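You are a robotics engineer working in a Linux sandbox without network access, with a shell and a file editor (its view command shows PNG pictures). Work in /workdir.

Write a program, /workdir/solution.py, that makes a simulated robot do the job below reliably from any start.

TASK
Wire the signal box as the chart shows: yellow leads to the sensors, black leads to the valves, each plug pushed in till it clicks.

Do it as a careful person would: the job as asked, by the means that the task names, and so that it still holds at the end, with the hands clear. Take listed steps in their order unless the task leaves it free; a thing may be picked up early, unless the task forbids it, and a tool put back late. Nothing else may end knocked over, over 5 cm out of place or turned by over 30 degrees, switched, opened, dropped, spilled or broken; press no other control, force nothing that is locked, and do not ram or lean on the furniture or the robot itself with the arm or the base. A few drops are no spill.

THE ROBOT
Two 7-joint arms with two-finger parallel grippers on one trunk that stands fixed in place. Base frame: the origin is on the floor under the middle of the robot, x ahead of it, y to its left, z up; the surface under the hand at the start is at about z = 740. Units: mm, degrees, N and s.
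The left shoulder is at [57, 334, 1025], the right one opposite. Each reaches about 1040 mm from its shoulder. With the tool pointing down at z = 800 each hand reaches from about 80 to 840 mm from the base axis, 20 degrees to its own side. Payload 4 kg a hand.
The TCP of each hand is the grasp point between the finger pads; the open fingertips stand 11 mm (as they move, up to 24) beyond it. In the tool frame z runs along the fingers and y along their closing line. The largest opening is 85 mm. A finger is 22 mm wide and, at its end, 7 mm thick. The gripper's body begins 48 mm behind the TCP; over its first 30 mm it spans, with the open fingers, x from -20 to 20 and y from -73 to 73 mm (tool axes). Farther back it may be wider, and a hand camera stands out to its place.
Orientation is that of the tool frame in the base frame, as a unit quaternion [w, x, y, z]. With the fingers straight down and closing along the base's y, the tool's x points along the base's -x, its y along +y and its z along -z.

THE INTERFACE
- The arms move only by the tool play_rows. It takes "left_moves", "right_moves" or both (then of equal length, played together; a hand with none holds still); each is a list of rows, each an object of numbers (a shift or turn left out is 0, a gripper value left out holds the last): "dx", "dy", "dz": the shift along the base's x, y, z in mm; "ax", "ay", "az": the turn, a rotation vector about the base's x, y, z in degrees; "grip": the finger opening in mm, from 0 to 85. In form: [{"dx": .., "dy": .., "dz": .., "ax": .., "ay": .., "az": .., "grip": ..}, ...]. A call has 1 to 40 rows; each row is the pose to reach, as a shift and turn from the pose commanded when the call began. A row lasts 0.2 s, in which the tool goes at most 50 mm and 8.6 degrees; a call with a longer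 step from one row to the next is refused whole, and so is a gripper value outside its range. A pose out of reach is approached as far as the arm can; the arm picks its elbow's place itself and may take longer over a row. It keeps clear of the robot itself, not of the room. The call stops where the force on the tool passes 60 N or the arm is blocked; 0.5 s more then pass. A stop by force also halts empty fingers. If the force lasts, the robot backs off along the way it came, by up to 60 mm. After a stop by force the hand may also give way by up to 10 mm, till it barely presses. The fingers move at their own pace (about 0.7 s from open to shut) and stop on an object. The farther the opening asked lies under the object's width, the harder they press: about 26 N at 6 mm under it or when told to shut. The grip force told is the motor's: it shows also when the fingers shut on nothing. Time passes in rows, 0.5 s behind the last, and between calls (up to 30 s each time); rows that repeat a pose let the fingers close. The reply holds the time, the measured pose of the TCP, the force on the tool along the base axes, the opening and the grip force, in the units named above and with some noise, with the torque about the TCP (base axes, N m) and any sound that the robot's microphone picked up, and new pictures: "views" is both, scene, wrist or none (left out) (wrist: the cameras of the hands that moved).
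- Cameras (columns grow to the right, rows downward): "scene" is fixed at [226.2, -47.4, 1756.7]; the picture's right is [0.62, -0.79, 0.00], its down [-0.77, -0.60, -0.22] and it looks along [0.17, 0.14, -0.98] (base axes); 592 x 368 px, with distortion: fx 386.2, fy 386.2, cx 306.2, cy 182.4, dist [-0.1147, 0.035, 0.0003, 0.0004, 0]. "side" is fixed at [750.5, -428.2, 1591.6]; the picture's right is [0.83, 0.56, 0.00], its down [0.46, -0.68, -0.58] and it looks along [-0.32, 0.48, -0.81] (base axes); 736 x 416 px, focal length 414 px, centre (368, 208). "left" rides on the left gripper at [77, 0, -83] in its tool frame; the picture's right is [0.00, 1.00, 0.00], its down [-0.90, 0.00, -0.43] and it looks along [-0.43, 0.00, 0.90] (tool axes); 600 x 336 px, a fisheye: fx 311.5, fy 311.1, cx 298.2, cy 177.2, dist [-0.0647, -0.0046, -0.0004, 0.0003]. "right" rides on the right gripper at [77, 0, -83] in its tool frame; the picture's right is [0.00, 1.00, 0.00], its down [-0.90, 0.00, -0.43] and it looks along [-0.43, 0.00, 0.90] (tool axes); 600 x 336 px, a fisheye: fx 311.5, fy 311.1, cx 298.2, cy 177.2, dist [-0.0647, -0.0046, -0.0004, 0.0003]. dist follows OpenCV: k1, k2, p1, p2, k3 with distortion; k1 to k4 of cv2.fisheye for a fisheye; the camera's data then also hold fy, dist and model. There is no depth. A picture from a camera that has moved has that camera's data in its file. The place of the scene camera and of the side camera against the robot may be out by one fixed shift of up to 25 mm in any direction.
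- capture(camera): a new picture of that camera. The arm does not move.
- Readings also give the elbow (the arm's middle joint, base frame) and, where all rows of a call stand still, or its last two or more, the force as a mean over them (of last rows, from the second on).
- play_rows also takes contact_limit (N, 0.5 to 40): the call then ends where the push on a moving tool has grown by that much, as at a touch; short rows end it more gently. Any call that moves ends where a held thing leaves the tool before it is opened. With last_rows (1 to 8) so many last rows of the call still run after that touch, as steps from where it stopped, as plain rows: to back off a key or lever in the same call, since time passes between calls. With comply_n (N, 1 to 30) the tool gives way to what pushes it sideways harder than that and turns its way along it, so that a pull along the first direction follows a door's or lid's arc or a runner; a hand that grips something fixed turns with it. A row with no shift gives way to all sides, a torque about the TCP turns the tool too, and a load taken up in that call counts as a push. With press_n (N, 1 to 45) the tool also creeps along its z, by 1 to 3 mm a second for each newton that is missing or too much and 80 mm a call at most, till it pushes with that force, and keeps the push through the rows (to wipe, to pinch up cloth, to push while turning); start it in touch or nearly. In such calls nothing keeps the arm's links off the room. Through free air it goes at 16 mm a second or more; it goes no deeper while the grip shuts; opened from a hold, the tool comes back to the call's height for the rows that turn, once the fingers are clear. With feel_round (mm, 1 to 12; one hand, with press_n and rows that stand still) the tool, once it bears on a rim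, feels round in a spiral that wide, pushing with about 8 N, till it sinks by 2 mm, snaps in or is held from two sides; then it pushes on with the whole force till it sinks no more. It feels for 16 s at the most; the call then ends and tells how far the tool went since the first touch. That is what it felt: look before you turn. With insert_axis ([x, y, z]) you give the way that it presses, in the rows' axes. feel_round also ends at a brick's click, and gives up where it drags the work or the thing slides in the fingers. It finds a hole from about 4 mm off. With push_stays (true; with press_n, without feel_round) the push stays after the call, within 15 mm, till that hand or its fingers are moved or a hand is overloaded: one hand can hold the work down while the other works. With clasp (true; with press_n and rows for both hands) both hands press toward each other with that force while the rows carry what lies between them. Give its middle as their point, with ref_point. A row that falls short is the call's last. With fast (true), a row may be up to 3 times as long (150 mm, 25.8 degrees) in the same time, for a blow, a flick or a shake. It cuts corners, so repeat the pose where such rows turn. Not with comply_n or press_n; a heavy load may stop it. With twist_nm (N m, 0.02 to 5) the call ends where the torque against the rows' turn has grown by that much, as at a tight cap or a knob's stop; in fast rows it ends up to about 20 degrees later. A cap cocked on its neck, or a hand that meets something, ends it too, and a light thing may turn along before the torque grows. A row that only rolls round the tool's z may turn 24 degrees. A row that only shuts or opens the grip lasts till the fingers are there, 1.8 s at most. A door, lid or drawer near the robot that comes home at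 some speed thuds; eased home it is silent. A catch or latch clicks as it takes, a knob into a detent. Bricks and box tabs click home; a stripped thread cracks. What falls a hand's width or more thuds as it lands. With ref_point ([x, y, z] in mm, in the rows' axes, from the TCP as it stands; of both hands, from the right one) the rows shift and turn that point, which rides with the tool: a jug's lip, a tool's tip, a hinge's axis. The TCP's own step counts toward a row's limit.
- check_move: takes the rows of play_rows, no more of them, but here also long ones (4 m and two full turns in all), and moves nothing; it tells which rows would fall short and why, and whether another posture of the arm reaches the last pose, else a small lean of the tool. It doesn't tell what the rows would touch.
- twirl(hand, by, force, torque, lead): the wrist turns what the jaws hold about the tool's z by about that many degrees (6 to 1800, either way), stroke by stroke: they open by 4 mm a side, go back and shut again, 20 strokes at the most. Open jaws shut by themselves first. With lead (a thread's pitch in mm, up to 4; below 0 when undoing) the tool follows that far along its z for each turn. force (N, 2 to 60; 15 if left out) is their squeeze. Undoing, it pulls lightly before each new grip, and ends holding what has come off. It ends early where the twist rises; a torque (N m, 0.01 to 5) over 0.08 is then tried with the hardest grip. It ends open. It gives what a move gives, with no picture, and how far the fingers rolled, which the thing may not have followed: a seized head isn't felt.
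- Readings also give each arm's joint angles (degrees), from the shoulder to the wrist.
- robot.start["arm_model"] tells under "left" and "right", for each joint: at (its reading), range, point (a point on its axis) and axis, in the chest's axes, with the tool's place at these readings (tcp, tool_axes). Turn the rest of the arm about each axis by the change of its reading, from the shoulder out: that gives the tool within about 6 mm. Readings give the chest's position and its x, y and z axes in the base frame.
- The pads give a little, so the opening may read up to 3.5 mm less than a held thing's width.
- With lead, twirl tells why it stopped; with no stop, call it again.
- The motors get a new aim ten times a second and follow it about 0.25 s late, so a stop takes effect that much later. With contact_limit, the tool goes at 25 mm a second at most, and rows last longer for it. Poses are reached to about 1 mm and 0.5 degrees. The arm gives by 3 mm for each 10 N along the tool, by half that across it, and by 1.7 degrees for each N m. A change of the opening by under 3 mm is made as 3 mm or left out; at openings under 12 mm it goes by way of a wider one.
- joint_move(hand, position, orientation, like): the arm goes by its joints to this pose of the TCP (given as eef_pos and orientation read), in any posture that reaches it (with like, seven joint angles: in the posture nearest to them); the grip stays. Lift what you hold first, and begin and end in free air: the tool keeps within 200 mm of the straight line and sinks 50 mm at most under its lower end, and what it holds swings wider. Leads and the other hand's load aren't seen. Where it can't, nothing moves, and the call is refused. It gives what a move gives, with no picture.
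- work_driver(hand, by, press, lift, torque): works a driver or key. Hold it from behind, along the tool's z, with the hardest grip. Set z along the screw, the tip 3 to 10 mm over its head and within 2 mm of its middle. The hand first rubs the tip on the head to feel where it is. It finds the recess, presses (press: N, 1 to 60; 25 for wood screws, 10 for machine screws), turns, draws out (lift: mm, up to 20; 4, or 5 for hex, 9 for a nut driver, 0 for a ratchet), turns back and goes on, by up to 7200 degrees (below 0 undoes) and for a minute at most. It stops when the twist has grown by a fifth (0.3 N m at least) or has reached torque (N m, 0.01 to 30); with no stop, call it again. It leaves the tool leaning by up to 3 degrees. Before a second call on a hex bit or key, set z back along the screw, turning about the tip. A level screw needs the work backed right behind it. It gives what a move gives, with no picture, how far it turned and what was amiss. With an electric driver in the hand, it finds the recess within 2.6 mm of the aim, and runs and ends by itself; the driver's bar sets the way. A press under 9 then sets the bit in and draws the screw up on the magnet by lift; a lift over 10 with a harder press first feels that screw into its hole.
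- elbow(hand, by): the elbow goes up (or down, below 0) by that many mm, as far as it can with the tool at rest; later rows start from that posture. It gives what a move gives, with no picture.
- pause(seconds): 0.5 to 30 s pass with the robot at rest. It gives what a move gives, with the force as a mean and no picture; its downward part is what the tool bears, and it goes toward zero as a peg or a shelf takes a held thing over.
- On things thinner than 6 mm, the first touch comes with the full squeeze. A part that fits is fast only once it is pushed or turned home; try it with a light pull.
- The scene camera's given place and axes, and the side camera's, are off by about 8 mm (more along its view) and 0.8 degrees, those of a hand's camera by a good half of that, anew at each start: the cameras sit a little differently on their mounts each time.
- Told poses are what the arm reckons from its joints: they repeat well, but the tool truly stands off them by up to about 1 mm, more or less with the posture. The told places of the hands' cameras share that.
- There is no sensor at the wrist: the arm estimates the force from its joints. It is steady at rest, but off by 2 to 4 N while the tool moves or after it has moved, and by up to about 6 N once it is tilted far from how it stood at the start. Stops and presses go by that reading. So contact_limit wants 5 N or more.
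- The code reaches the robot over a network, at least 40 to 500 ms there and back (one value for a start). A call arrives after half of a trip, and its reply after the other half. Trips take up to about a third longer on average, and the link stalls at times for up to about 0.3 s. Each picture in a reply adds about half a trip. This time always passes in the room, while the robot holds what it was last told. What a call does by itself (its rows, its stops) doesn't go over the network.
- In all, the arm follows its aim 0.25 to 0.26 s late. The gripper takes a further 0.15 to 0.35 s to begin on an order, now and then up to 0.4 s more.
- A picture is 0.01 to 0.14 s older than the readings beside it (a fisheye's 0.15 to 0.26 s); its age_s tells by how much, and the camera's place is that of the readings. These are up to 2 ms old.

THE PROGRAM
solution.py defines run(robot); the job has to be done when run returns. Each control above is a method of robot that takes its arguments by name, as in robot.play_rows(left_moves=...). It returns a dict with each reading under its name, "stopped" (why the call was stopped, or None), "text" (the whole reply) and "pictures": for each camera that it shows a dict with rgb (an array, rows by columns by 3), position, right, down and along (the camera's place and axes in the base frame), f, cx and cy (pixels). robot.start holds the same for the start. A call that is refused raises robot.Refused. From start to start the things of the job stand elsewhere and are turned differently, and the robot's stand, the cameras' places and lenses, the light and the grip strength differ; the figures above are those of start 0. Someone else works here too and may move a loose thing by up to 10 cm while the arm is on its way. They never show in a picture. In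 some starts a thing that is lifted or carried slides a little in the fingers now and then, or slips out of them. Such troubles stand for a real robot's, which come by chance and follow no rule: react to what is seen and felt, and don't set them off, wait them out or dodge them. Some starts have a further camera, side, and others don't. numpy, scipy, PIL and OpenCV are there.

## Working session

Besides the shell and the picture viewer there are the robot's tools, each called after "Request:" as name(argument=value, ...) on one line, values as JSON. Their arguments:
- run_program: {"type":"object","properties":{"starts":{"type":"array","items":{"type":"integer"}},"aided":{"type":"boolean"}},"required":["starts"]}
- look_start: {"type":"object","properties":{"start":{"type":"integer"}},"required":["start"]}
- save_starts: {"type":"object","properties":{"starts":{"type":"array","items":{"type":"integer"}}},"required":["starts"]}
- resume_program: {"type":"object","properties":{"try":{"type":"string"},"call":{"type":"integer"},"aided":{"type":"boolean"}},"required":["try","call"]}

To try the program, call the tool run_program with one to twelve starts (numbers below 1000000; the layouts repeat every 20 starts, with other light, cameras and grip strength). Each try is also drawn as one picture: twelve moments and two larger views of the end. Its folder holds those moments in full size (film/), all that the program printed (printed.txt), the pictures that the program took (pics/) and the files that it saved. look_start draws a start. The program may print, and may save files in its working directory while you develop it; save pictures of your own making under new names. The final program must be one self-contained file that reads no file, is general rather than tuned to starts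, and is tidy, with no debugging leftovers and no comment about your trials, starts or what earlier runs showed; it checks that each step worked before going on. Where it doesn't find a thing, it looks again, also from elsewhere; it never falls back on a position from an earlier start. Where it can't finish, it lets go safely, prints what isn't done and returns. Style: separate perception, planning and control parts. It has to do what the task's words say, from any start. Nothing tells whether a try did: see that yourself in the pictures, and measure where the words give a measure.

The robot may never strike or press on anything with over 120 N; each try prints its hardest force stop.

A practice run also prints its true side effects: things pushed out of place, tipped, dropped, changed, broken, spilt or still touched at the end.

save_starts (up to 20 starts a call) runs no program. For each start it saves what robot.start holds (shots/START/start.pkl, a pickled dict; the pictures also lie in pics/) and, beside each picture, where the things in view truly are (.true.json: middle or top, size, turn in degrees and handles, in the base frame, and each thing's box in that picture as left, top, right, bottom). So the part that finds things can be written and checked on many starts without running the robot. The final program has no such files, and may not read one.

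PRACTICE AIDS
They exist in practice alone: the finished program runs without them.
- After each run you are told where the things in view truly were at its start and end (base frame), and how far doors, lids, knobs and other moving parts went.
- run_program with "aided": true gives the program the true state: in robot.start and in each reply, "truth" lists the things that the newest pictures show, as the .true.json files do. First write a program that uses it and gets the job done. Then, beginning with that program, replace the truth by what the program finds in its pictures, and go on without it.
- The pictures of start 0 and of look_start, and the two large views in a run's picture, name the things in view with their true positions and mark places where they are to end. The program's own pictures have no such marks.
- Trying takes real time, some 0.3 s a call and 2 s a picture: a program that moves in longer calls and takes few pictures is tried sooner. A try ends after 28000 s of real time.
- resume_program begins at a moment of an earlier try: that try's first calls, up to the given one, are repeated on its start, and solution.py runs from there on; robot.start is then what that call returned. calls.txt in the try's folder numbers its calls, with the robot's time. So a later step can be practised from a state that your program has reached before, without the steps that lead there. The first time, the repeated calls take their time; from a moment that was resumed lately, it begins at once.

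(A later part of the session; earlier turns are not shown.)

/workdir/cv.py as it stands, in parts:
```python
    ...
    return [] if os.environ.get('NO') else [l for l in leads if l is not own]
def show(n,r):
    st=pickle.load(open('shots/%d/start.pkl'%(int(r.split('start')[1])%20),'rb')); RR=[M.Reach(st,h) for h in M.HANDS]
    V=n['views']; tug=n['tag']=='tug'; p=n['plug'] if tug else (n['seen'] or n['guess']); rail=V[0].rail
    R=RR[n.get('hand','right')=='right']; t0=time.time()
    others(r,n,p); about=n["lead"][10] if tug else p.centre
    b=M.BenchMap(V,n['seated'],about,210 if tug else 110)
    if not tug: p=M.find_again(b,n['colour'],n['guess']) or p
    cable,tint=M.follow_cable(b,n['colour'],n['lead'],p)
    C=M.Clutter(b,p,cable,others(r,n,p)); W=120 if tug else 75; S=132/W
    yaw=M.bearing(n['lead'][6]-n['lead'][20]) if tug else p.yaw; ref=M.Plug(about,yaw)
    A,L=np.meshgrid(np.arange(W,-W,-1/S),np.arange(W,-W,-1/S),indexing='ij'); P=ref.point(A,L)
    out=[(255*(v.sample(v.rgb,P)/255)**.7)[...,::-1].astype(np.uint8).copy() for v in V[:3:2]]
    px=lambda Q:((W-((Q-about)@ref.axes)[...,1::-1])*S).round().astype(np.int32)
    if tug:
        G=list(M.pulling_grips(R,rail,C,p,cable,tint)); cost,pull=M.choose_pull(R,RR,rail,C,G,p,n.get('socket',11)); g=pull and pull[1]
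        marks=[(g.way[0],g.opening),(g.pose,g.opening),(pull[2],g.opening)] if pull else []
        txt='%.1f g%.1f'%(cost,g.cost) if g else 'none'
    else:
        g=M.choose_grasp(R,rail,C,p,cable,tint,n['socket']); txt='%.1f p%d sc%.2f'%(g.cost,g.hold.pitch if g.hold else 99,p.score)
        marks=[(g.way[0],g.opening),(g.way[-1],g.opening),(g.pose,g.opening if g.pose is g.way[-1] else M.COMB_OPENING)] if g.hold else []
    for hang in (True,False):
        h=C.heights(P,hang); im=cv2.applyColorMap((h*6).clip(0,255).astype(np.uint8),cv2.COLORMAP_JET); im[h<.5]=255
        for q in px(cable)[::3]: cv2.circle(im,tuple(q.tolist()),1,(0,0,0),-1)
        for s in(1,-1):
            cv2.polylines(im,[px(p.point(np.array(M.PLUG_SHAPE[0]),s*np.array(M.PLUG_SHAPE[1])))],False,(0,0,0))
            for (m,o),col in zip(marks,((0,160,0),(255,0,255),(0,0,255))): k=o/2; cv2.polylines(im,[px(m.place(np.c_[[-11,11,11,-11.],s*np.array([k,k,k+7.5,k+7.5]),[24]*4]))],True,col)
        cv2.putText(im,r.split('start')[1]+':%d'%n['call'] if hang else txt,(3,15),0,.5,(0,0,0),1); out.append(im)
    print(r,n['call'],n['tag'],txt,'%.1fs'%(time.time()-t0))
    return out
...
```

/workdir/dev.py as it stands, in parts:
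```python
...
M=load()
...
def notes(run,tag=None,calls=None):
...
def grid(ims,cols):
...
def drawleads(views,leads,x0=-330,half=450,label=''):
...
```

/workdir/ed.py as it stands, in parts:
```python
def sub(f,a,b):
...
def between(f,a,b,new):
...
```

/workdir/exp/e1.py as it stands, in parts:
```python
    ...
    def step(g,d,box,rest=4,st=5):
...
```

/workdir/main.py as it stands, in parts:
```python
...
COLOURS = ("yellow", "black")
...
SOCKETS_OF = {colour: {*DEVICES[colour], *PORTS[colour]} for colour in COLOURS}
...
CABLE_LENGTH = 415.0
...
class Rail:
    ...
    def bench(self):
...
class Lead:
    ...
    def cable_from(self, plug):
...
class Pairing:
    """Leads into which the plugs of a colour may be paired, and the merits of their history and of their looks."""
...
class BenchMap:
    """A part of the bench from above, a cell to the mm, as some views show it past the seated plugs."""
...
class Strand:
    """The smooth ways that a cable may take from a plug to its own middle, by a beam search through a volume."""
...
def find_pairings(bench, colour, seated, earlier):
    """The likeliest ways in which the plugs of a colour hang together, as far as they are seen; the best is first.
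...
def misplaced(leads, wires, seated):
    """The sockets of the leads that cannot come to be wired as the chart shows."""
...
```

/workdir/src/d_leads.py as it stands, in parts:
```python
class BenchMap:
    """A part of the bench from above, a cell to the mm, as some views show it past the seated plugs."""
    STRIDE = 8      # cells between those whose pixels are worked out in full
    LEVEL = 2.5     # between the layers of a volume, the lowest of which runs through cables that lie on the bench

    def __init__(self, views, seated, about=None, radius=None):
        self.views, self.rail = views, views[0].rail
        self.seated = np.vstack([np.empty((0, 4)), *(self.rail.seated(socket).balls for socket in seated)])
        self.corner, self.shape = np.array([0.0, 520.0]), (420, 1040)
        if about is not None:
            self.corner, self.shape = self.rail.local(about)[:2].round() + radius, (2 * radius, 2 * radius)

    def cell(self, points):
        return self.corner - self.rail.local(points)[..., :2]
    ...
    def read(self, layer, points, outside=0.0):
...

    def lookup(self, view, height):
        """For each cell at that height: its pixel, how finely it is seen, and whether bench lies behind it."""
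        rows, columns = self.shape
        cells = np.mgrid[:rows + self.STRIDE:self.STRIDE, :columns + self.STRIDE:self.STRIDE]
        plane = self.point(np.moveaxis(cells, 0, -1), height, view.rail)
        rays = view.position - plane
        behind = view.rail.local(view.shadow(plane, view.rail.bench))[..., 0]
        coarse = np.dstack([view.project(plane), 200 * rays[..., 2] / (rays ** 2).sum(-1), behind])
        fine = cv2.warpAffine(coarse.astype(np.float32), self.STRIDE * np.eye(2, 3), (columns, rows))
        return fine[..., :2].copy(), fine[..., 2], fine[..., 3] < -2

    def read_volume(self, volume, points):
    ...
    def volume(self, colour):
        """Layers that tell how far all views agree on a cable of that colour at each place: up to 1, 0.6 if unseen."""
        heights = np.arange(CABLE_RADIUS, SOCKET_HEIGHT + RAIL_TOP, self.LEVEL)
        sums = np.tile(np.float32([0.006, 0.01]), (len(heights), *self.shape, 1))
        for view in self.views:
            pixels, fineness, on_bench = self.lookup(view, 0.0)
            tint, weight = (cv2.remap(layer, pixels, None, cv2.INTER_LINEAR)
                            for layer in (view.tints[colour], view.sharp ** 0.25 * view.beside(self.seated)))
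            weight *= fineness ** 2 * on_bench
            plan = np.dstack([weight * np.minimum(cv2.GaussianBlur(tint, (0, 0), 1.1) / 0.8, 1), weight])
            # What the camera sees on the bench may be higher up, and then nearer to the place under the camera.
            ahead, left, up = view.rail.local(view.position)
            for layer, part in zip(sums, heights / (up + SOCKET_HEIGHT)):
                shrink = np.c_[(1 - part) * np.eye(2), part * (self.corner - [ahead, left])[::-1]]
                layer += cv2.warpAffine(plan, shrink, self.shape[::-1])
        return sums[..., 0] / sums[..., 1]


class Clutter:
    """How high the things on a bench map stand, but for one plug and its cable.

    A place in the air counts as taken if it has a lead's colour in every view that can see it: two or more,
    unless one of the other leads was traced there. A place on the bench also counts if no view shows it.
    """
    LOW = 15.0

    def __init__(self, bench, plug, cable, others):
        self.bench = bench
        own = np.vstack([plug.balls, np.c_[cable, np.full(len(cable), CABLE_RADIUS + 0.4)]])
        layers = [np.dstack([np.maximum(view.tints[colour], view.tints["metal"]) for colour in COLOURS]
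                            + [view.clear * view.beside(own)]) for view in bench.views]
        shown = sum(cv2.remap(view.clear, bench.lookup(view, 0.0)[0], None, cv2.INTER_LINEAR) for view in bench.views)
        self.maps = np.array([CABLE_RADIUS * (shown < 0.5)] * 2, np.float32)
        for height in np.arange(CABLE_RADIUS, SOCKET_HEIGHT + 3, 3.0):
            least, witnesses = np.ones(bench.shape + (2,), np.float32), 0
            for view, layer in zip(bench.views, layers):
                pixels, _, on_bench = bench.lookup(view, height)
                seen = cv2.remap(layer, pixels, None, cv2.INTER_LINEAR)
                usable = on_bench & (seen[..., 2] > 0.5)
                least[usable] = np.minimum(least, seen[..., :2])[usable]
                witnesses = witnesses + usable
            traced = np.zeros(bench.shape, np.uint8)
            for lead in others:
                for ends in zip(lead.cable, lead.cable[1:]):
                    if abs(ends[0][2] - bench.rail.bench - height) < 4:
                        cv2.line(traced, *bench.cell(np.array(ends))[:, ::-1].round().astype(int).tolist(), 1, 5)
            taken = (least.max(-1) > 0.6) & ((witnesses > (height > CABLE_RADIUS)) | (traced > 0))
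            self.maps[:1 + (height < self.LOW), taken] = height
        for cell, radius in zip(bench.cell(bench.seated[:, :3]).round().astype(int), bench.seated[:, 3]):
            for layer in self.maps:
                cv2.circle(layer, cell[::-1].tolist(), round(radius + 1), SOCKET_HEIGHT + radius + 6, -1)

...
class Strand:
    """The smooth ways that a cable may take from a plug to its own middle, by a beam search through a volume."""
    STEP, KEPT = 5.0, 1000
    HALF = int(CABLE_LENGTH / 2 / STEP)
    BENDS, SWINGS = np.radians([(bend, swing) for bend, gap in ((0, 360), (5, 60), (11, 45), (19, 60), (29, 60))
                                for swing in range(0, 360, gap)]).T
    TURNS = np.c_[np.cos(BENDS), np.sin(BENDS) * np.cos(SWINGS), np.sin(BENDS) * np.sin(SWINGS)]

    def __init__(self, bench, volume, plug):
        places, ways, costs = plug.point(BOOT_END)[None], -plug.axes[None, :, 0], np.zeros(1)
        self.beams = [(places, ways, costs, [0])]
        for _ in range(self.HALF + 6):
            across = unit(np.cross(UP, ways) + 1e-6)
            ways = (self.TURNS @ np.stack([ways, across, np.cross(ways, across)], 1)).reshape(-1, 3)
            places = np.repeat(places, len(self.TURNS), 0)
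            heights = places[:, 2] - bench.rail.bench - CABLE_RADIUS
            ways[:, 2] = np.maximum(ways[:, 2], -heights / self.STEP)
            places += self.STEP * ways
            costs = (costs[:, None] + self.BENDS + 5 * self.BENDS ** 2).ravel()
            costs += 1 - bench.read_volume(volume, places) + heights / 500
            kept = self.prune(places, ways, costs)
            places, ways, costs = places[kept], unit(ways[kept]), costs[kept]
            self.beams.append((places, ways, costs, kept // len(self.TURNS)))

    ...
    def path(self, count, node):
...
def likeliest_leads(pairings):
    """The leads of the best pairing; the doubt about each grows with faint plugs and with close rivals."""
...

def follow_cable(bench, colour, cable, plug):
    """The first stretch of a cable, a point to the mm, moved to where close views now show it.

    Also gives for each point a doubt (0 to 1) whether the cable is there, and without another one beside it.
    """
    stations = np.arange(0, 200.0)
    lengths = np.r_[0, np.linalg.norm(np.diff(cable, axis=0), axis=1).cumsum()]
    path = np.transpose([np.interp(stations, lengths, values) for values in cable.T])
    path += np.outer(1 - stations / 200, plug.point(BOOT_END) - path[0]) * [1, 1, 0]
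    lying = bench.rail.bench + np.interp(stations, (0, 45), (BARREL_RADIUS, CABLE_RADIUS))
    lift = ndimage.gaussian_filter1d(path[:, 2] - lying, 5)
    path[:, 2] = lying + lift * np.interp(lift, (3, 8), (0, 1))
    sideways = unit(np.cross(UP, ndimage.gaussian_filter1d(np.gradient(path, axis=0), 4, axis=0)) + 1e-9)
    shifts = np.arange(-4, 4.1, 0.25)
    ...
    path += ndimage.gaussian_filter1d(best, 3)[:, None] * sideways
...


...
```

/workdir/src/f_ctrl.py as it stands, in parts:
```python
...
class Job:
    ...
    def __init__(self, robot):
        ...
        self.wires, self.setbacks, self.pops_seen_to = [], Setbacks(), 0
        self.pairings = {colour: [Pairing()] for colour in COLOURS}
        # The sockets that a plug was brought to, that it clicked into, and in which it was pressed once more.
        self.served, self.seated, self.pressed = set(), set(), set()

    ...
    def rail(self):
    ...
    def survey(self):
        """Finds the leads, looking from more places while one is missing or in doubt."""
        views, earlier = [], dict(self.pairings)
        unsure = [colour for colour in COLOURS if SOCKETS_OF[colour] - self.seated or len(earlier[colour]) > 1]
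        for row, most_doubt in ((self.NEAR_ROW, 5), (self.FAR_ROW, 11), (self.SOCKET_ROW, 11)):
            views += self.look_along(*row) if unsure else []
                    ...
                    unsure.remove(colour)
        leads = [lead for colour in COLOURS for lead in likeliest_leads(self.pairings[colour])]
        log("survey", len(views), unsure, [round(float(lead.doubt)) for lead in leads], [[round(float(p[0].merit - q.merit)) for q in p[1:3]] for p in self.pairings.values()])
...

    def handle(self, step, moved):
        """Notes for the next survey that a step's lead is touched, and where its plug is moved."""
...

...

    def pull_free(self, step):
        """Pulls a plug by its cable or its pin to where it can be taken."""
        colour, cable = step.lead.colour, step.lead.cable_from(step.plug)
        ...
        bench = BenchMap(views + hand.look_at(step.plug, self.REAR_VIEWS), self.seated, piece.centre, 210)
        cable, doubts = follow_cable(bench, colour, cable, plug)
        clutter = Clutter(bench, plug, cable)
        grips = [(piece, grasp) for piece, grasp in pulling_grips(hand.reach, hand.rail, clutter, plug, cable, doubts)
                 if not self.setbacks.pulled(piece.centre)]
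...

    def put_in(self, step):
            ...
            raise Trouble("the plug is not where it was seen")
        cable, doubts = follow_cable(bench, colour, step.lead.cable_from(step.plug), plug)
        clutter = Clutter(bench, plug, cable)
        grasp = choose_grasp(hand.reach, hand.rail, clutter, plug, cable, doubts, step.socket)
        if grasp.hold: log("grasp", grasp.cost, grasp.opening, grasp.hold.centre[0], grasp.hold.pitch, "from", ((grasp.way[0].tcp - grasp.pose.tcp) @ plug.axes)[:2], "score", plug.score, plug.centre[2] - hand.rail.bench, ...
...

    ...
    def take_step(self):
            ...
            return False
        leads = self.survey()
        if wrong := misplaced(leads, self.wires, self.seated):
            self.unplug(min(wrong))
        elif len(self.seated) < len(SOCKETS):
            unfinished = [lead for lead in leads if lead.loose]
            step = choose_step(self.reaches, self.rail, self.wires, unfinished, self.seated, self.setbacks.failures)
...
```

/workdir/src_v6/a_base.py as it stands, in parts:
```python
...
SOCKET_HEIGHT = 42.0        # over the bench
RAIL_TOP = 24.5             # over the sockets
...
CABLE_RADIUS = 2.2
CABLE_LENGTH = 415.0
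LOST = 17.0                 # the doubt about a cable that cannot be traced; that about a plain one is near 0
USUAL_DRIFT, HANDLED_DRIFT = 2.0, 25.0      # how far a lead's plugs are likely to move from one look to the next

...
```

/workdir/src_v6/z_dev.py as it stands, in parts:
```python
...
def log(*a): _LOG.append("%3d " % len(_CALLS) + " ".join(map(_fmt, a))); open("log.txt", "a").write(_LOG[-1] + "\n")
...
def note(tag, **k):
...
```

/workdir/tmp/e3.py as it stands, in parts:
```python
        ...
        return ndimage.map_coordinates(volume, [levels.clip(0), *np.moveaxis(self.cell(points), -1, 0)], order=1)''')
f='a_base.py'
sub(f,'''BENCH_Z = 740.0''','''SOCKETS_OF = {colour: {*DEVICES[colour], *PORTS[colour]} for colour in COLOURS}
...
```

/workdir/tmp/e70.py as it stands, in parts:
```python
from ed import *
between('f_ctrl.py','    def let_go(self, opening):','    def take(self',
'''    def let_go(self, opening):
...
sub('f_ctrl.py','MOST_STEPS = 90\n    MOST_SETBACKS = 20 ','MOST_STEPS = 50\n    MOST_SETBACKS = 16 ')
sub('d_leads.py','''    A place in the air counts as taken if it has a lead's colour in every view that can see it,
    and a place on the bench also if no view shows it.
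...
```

View /workdir/tmp/a.png

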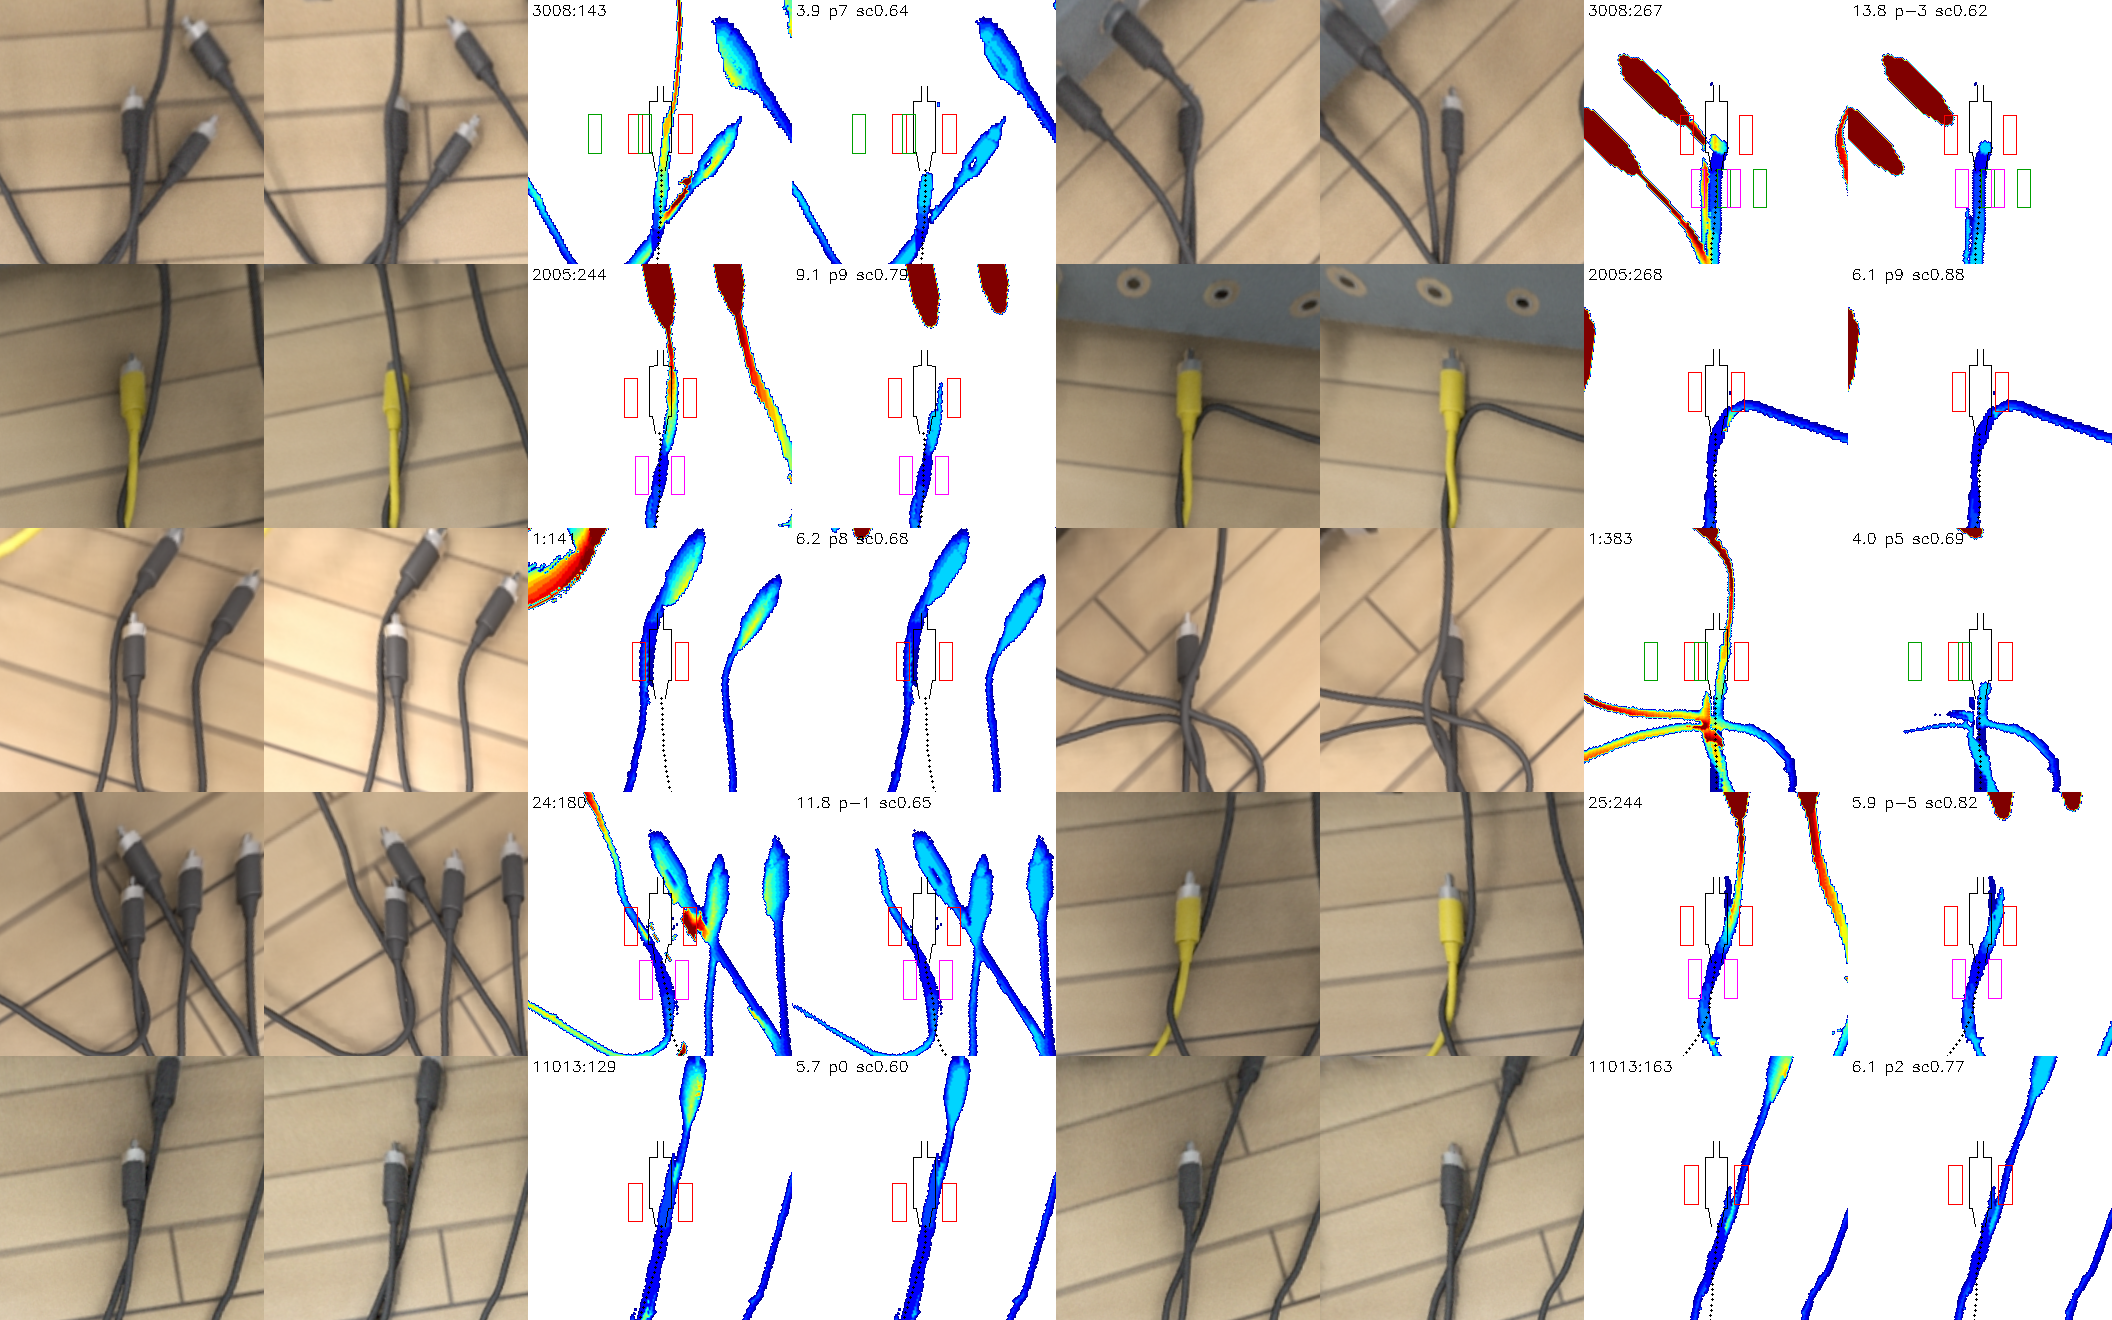

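```bash
cd /workdir && export OMP_NUM_THREADS=1 OPENBLAS_NUM_THREADS=1 && cat > tmp/e71.py <<'EOF'
from ed import *
between('d_leads.py','            for lead in others:\n','            taken = (least',
'''            for cell in bench.cell(others[abs(others[:, 2] - bench.rail.bench - height) < 4]).round().astype(int):
                cv2.circle(traced, cell[::-1].tolist(), 3, 1, -1)
''')
sub('d_leads.py',"unless one of the other leads was traced there.","unless another cable was traced there.")
sub('f_ctrl.py','''        cable, doubts = follow_cable(bench, colour, cable, plug)
        clutter = Clutter(bench, plug, cable)
''','''        cable, doubts, clutter = self.surroundings(bench, step, plug)
''')
sub('f_ctrl.py','''        cable, doubts = follow_cable(bench, colour, step.lead.cable_from(step.plug), plug)
        clutter = Clutter(bench, plug, cable)
''','''        cable, doubts, clutter = self.surroundings(bench, step, plug)
''')
sub('f_ctrl.py','''    def pull_free(self, step):
''','''    def surroundings(self, bench, step, plug):
        """What close views show round the plug of a step: its cable, the doubts about that, and the clutter."""
        cable, doubts = follow_cable(bench, step.lead.colour, step.lead.cable_from(step.plug), plug)
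        others = np.vstack([np.empty((0, 3)), *(lead.cable for lead in self.leads if lead is not step.lead)])
        return cable, doubts, Clutter(bench, plug, cable, others)

    def pull_free(self, step):
''')
sub('f_ctrl.py','''        self.pairings = {colour: [Pairing()] for colour in COLOURS}
''','''        self.leads, self.pairings = [], {colour: [Pairing()] for colour in COLOURS}
''')
between('f_ctrl.py','        unsure = [colour for colour in COLOURS if','        for row, most_doubt',
'''        unsure = [colour for colour, pairings in earlier.items() if SOCKETS_OF[colour] - self.seated
                  or len(pairings) > 1 or any(lead.handled for lead in pairings[0].leads)]
''')
between('f_ctrl.py','        leads = [lead for colour in COLOURS for lead in likeliest','    def handle(',
'''        self.leads = [lead for colour in COLOURS for lead in likeliest_leads(self.pairings[colour])]
        log("survey", len(views), unsure, [round(float(lead.doubt)) for lead in self.leads], [[round(float(p[0].merit - q.merit)) for q in p[1:3]] for p in self.pairings.values()])
        if views: note("survey", views=views, leads=self.leads, seated=self.seated)

''')
sub('f_ctrl.py','''        leads = self.survey()
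        if wrong := misplaced(leads, self.wires, self.seated):''','''        self.survey()
        if wrong := misplaced(self.leads, self.wires, self.seated):''')
sub('f_ctrl.py','unfinished = [lead for lead in leads if lead.loose]','unfinished = [lead for lead in self.leads if lead.loose]')
sub('d_leads.py','''            costs += 1 - bench.read_volume(volume, places) + heights / 500
''','''            costs += np.interp(bench.read_volume(volume, places), *self.MISS) + heights / 500
''')
sub('d_leads.py','''    HALF = int(CABLE_LENGTH / 2 / STEP)
''','''    HALF = int(CABLE_LENGTH / 2 / STEP)
    MISS = (0, 0.25, 1), (1, 0.75, 0)       # what a step costs, by how plainly a cable is seen there
''')
EOF
PYTHONPATH=. python tmp/e71.py && sed -i 's/return \[\] if os.environ.get(.NO.) else \[l for l in leads if l is not own\]/return np.vstack([np.empty((0,3))]+([] if os.environ.get("NO") else [l.cable for l in leads if l is not own]))/' cv.py && python -c "import dev" && sed -i '2a import os\nif os.environ.get("MISS"): M.Strand.MISS=eval(os.environ["MISS"])' t47.py && (for m in "(0,.25,1),(1,.75,0)" "(0,.25,1),(3,.75,0)"; do echo $m; MISS=$m python t47.py; done > tmp/m1.txt 2>&1 &  for m in "(0,.25,1),(2,.75,0)" "(0,.15,1),(3,.85,0)"; do echo $m; MISS=$m python t47.py; done > tmp/m2.txt 2>&1; wait); cat tmp/m1.txt tmp/m2.txt
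```

```text
(0,.25,1),(1,.75,0)
6.1s true [-2.4  0.7  6.4  8.4 13.4]
   0 [-0.5  0.1  0.5  0.8  1.5  1.5  2. ] [2.4 3.6 5.4] loss 3.05 6.04
   0.2 [0.1 0.8 1.1 1.3 1.6 1.8 2. ] [2.3 3.5 7. ] loss 2.32 5.07
   0.4 [-0.4  0.5  0.7  0.8  1.2  1.2  1.6] [2.2 4.5 7.8] loss 2.87 5.26
(0,.25,1),(3,.75,0)
5.9s true [-2.6  0.6  5.8  8.4 12.9]
   0 [-1.5 -0.2  0.1  0.8  1.4  1.5  1.6] [2.1 3.3 4.5] loss 3.67 6.74
   0.2 [0.5 0.8 1.2 1.4 1.4 1.6 1.8] [2.4 4.3 7.7] loss 2.25 5.01
   0.4 [0.1 0.8 0.8 1.  1.2 1.2 2. ] [2.5 4.9 7.3] loss 2.42 4.85
(0,.25,1),(2,.75,0)
6.1s true [-2.6  0.6  6.2  8.4 12.9]
   0 [-0.6  0.1  0.5  0.8  1.5  1.6  2. ] [2.2 3.6 4.7] loss 3.18 6.41
   0.2 [-0.   0.8  1.2  1.3  1.6  1.6  1.8] [2.5 4.  6.3] loss 2.30 5.11
   0.4 [-0.7  0.8  0.8  1.2  1.2  1.2  2.1] [2.6 4.6 6.2] loss 2.56 5.07
(0,.15,1),(3,.85,0)
5.8s true [-2.5  0.7  6.1  8.4 12.9]
   0 [-1.   0.1  0.3  0.8  1.5  1.6  2. ] [2.3 3.6 4.8] loss 3.28 6.38
   0.2 [-1.2  0.8  1.1  1.2  1.6  1.6  1.8] [2.5 4.3 6.3] loss 2.59 5.20
   0.4 [-1.4  0.8  0.8  1.2  1.2  1.2  1.9] [2.6 5.  6.2] loss 2.72 5.10
```

```bash
cd /workdir && export OMP_NUM_THREADS=1 OPENBLAS_NUM_THREADS=1 && cat > t51.py <<'EOF'
from dev import *
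ims=[]; cv2.setNumThreads(1)
for a in sys.argv[2:]:
  run,cs,mid=a.split(':'); mid=int(mid)
  for n in notes(run,['survey'],[int(c) for c in cs.split(',')]):
    for miss in eval(sys.argv[1]):
        M.Strand.MISS=(0,.25,1),(miss,.75,0)
        old=[M.Pairing(frozenset(l for l in n['leads'] if l.colour=='black'))]
        P=M.find_pairings(M.BenchMap(n['views'],n['seated']),'black',n['seated'],old); L=list(P[0].leads)
        print(run,n['call'],miss,[(sorted(l.sockets),round(l.doubt,1)) for l in L],[round(P[0].merit-q.merit) for q in P[1:3]],flush=True)
        im=drawleads(n['views'],L,-260,450)[:,450-mid-150:450-mid+150].copy(); im=cv2.resize(im,None,fx=1.6,fy=1.6)
        cv2.putText(im,run.split('start')[1]+':%d m%d'%(n['call'],miss),(3,im.shape[0]-5),0,.5,(0,255,255),1); ims.append(im)
grid(ims,4)
EOF
time python t51.py "(1,3)" 018_start1:405,584,727,829,871:-170 017_start2005:264:-130
```

```text
018_start1 405 1 [([10, 11], np.float64(18.3)), ([8], np.float64(15.6)), ([9, 12], np.float64(-2.7))] [9, 10]
018_start1 405 3 [([10, 11], np.float64(18.6)), ([8], np.float64(15.9)), ([9, 12], np.float64(-2.7))] [11, 11]
018_start1 584 1 [([10, 12], np.float64(2.0)), ([9, 11], np.float64(22.4)), ([8], np.float64(14.8))] [18, 19]
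018_start1 584 3 [([9, 11], np.float64(25.5)), ([10, 12], np.float64(2.0)), ([8], np.float64(15.0))] [19]
018_start1 727 1 [([9, 11], np.float64(19.1)), ([8], np.float64(10.5)), ([10, 12], np.float64(0.6))] [14, 17]
018_start1 727 3 [([8], np.float64(10.0)), ([10, 12], np.float64(0.6)), ([9, 11], np.float64(23.1))] [19]
018_start1 829 1 [([9, 11], np.float64(17.0)), ([10, 12], np.float64(-0.3)), ([8], np.float64(10.9))] [16, 18]
018_start1 829 3 [([8], np.float64(10.9)), ([9, 11], np.float64(22.0)), ([10, 12], np.float64(-0.3))] []
018_start1 871 1 [([9, 11], np.float64(19.7)), ([8], np.float64(11.0)), ([10, 12], np.float64(0.2))] [17, 18]
018_start1 871 3 [([8], np.float64(11.0)), ([9, 11], np.float64(26.5)), ([10, 12], np.float64(0.2))] [19]
017_start2005 264 1 [([11], np.float64(13.0)), ([], np.float64(-1.7)), ([10, 12], np.float64(-0.7))] [11]
017_start2005 264 3 [([], np.float64(-1.7)), ([10, 12], np.float64(-0.7)), ([11], np.float64(11.8))] [11]
real	2m1.649s
user	1m58.583s
sys	0m2.153s
```

View /workdir/tmp/a.png

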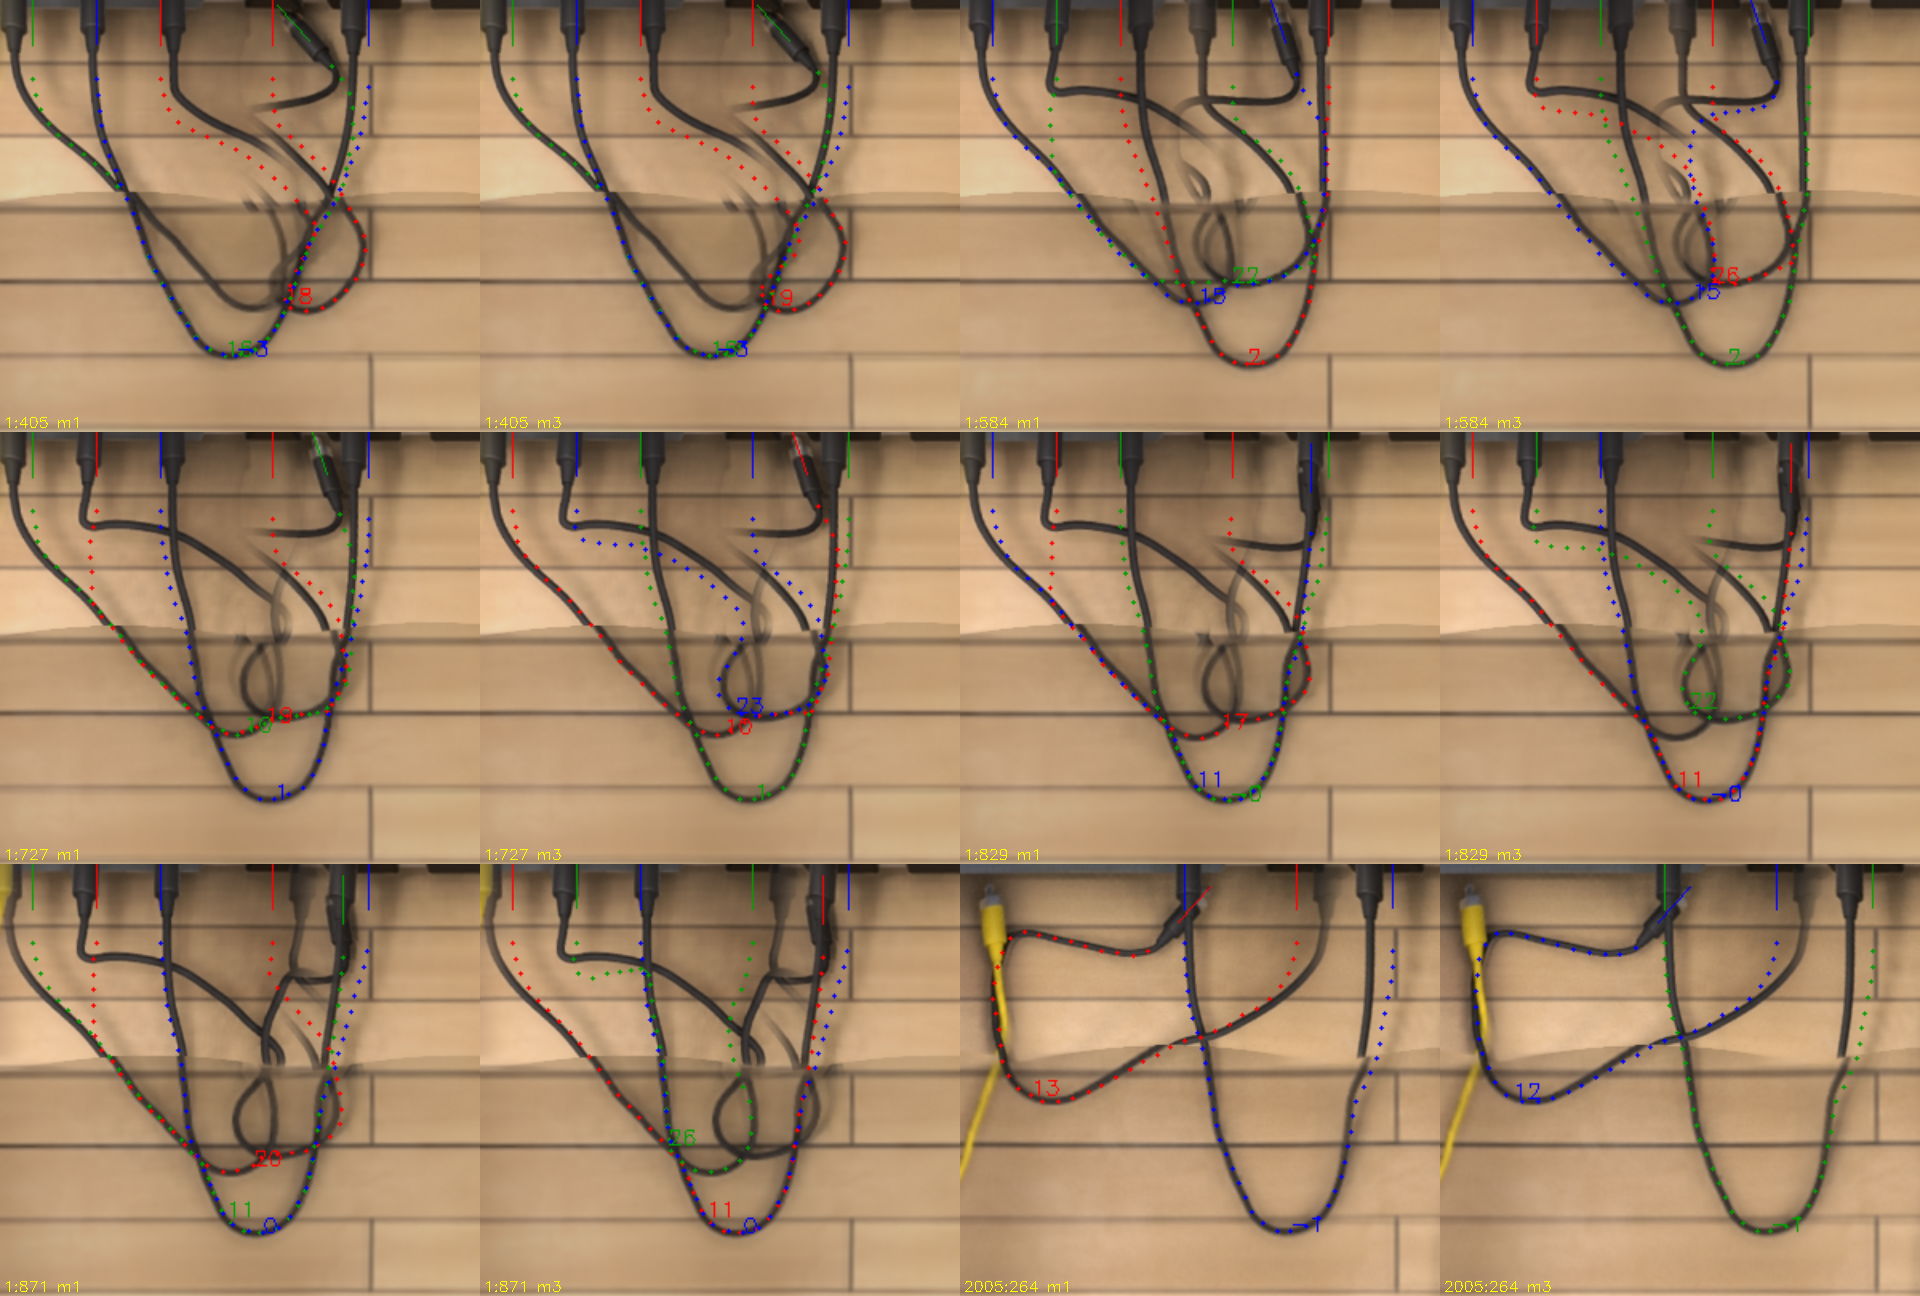

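```bash
cd /workdir && export OMP_NUM_THREADS=1 OPENBLAS_NUM_THREADS=1 && cat > tmp/e72.py <<'EOF'
from ed import *
sub('d_leads.py','(1, 0.75, 0)       #','(3, 0.75, 0)       #')
sub('d_leads.py','''def follow_cable(bench''','''def trace_again(bench, colour, plug, others):
    """The first half of a plug's cable as close views show it, apart from the leads that are plainly others."""
    volume = bench.volume(colour)
    theirs = np.zeros(volume.shape, bool)
    for lead in others:
        if lead.doubt < TANGLED:
            theirs |= np.array([bench.marked(lead.cable, height, 7) for height in bench.HEIGHTS])
    strand = Strand(bench, np.where(theirs, np.minimum(volume, 0.35), volume), plug)
    return strand.path(strand.HALF, 0)


def follow_cable(bench''')
sub('d_leads.py','''    LEVEL = 2.5     # between the layers of a volume, the lowest of which runs through cables that lie on the bench
''','''    LEVEL = 2.5     # between the layers of a volume, the lowest of which runs through cables that lie on the bench
    HEIGHTS = np.arange(CABLE_RADIUS, SOCKET_HEIGHT + RAIL_TOP, LEVEL)
''')
sub('d_leads.py','''        heights = np.arange(CABLE_RADIUS, SOCKET_HEIGHT + RAIL_TOP, self.LEVEL)
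        sums = np.tile(np.float32([0.006, 0.01]), (len(heights), *self.shape, 1))''','''        sums = np.tile(np.float32([0.006, 0.01]), (len(self.HEIGHTS), *self.shape, 1))''')
sub('d_leads.py','zip(sums, heights / (up','zip(sums, self.HEIGHTS / (up')
sub('d_leads.py','''    def lookup(self, view, height):''','''    def marked(self, cable, height, margin):
        """The cells through which a traced cable runs within a margin of that height."""
        cells = np.zeros(self.shape, np.uint8)
        for cell in self.cell(cable[abs(cable[:, 2] - self.rail.bench - height) < margin]).round().astype(int):
            cv2.circle(cells, cell[::-1].tolist(), 3, 1, -1)
        return cells > 0

    def lookup(self, view, height):''')
between('d_leads.py','            traced = np.zeros(bench.shape, np.uint8)','            self.maps[:1 + (height',
'''            taken = (least.max(-1) > 0.6) & ((witnesses > (height > CABLE_RADIUS)) | bench.marked(traced, height, 4))
''')
sub('d_leads.py','''        self.maps = np.array([CABLE_RADIUS * (shown''','''        traced = np.vstack([np.empty((0, 3)), *(lead.cable for lead in others)])
        self.maps = np.array([CABLE_RADIUS * (shown''')
sub('a_base.py','''LOST = 17.0                 # the doubt about a cable that cannot be traced; that about a plain one is near 0
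''','''TANGLED, LOST = 8.0, 17.0   # the doubt about a cable that is hard to trace, or not at all; about a plain one it is 0
''')
EOF
PYTHONPATH=. python tmp/e72.py && python - <<'EOF'
s=open('/workdir/cv.py').read()
i=s.index("    return np.vstack([np.empty"); j=s.index("def show")
s=s[:i]+"    n['doubt']=own.doubt; return [l for l in leads if l is not own]\n"+s[j:]
s=s.replace("    cable,tint=M.follow_cable(","    if tug and n['doubt']>M.TANGLED and not os.environ.get('NO'): n['lead']=M.trace_again(b,n['colour'],p,others(r,n,p))\n    cable,tint=M.follow_cable(")
s=s.replace("print(r,n['call'],n['tag'],txt,","print(r,n['call'],n['tag'],txt,'doubt %.0f'%n['doubt'],")
open('/workdir/cv.py','w').write(s)
EOF
grep -E "TUG|pulled" runs/017_start2005/log.txt | cut -c1-60 | head -12; python cv.py 018_start1:593,736,755,838,857,880,941,961 017_start2005:400-440
```

```text
230 TUG left 7.28 6.21 [-118.3 71.0] [-159.8 -17.6] to [-234
322 TUG left 5.68 1.68 [-79.8 1.6] [-88.7 275.0] to [-105.2 
345 TUG left 4.22 1.78 [-49.7 -0.2] [-68.7 291.8] to [-87.8 
365 TUG left 1.02 0.23 [-35.6 0.2] [-46.3 283.1] to [-76.1 2
410 TROUBLE the plug cannot be pulled anywhere
422 TROUBLE the plug cannot be pulled anywhere
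482 TROUBLE the plug cannot be pulled anywhere
494 TROUBLE the plug cannot be pulled anywhere
506 TROUBLE the plug cannot be pulled anywhere
518 TROUBLE the plug cannot be pulled anywhere
530 TROUBLE the plug cannot be pulled anywhere
542 TUG left 34.83 22.06 [-156.0 10.3] [-120.2 39.1] to [-17
018_start1 593 tug 14.6 g2.4 doubt 15 4.6s
018_start1 736 tug 16.0 g2.1 doubt 13 4.0s
018_start1 755 tug 16.0 g3.8 doubt 19 4.2s
018_start1 838 tug 13.7 g10.3 doubt 14 3.8s
018_start1 857 tug 12.7 g6.7 doubt 12 3.7s
018_start1 880 tug 18.6 g13.4 doubt 12 3.7s
018_start1 941 tug 11.3 g7.0 doubt 20 4.0s
018_start1 961 tug 20.5 g2.5 doubt 22 4.2s
017_start2005 410 tug none doubt 17 3.3s
017_start2005 422 tug none doubt 14 3.2s
017_start2005 432 close 0.0 p0 sc0.84 doubt -2 1.3s
```

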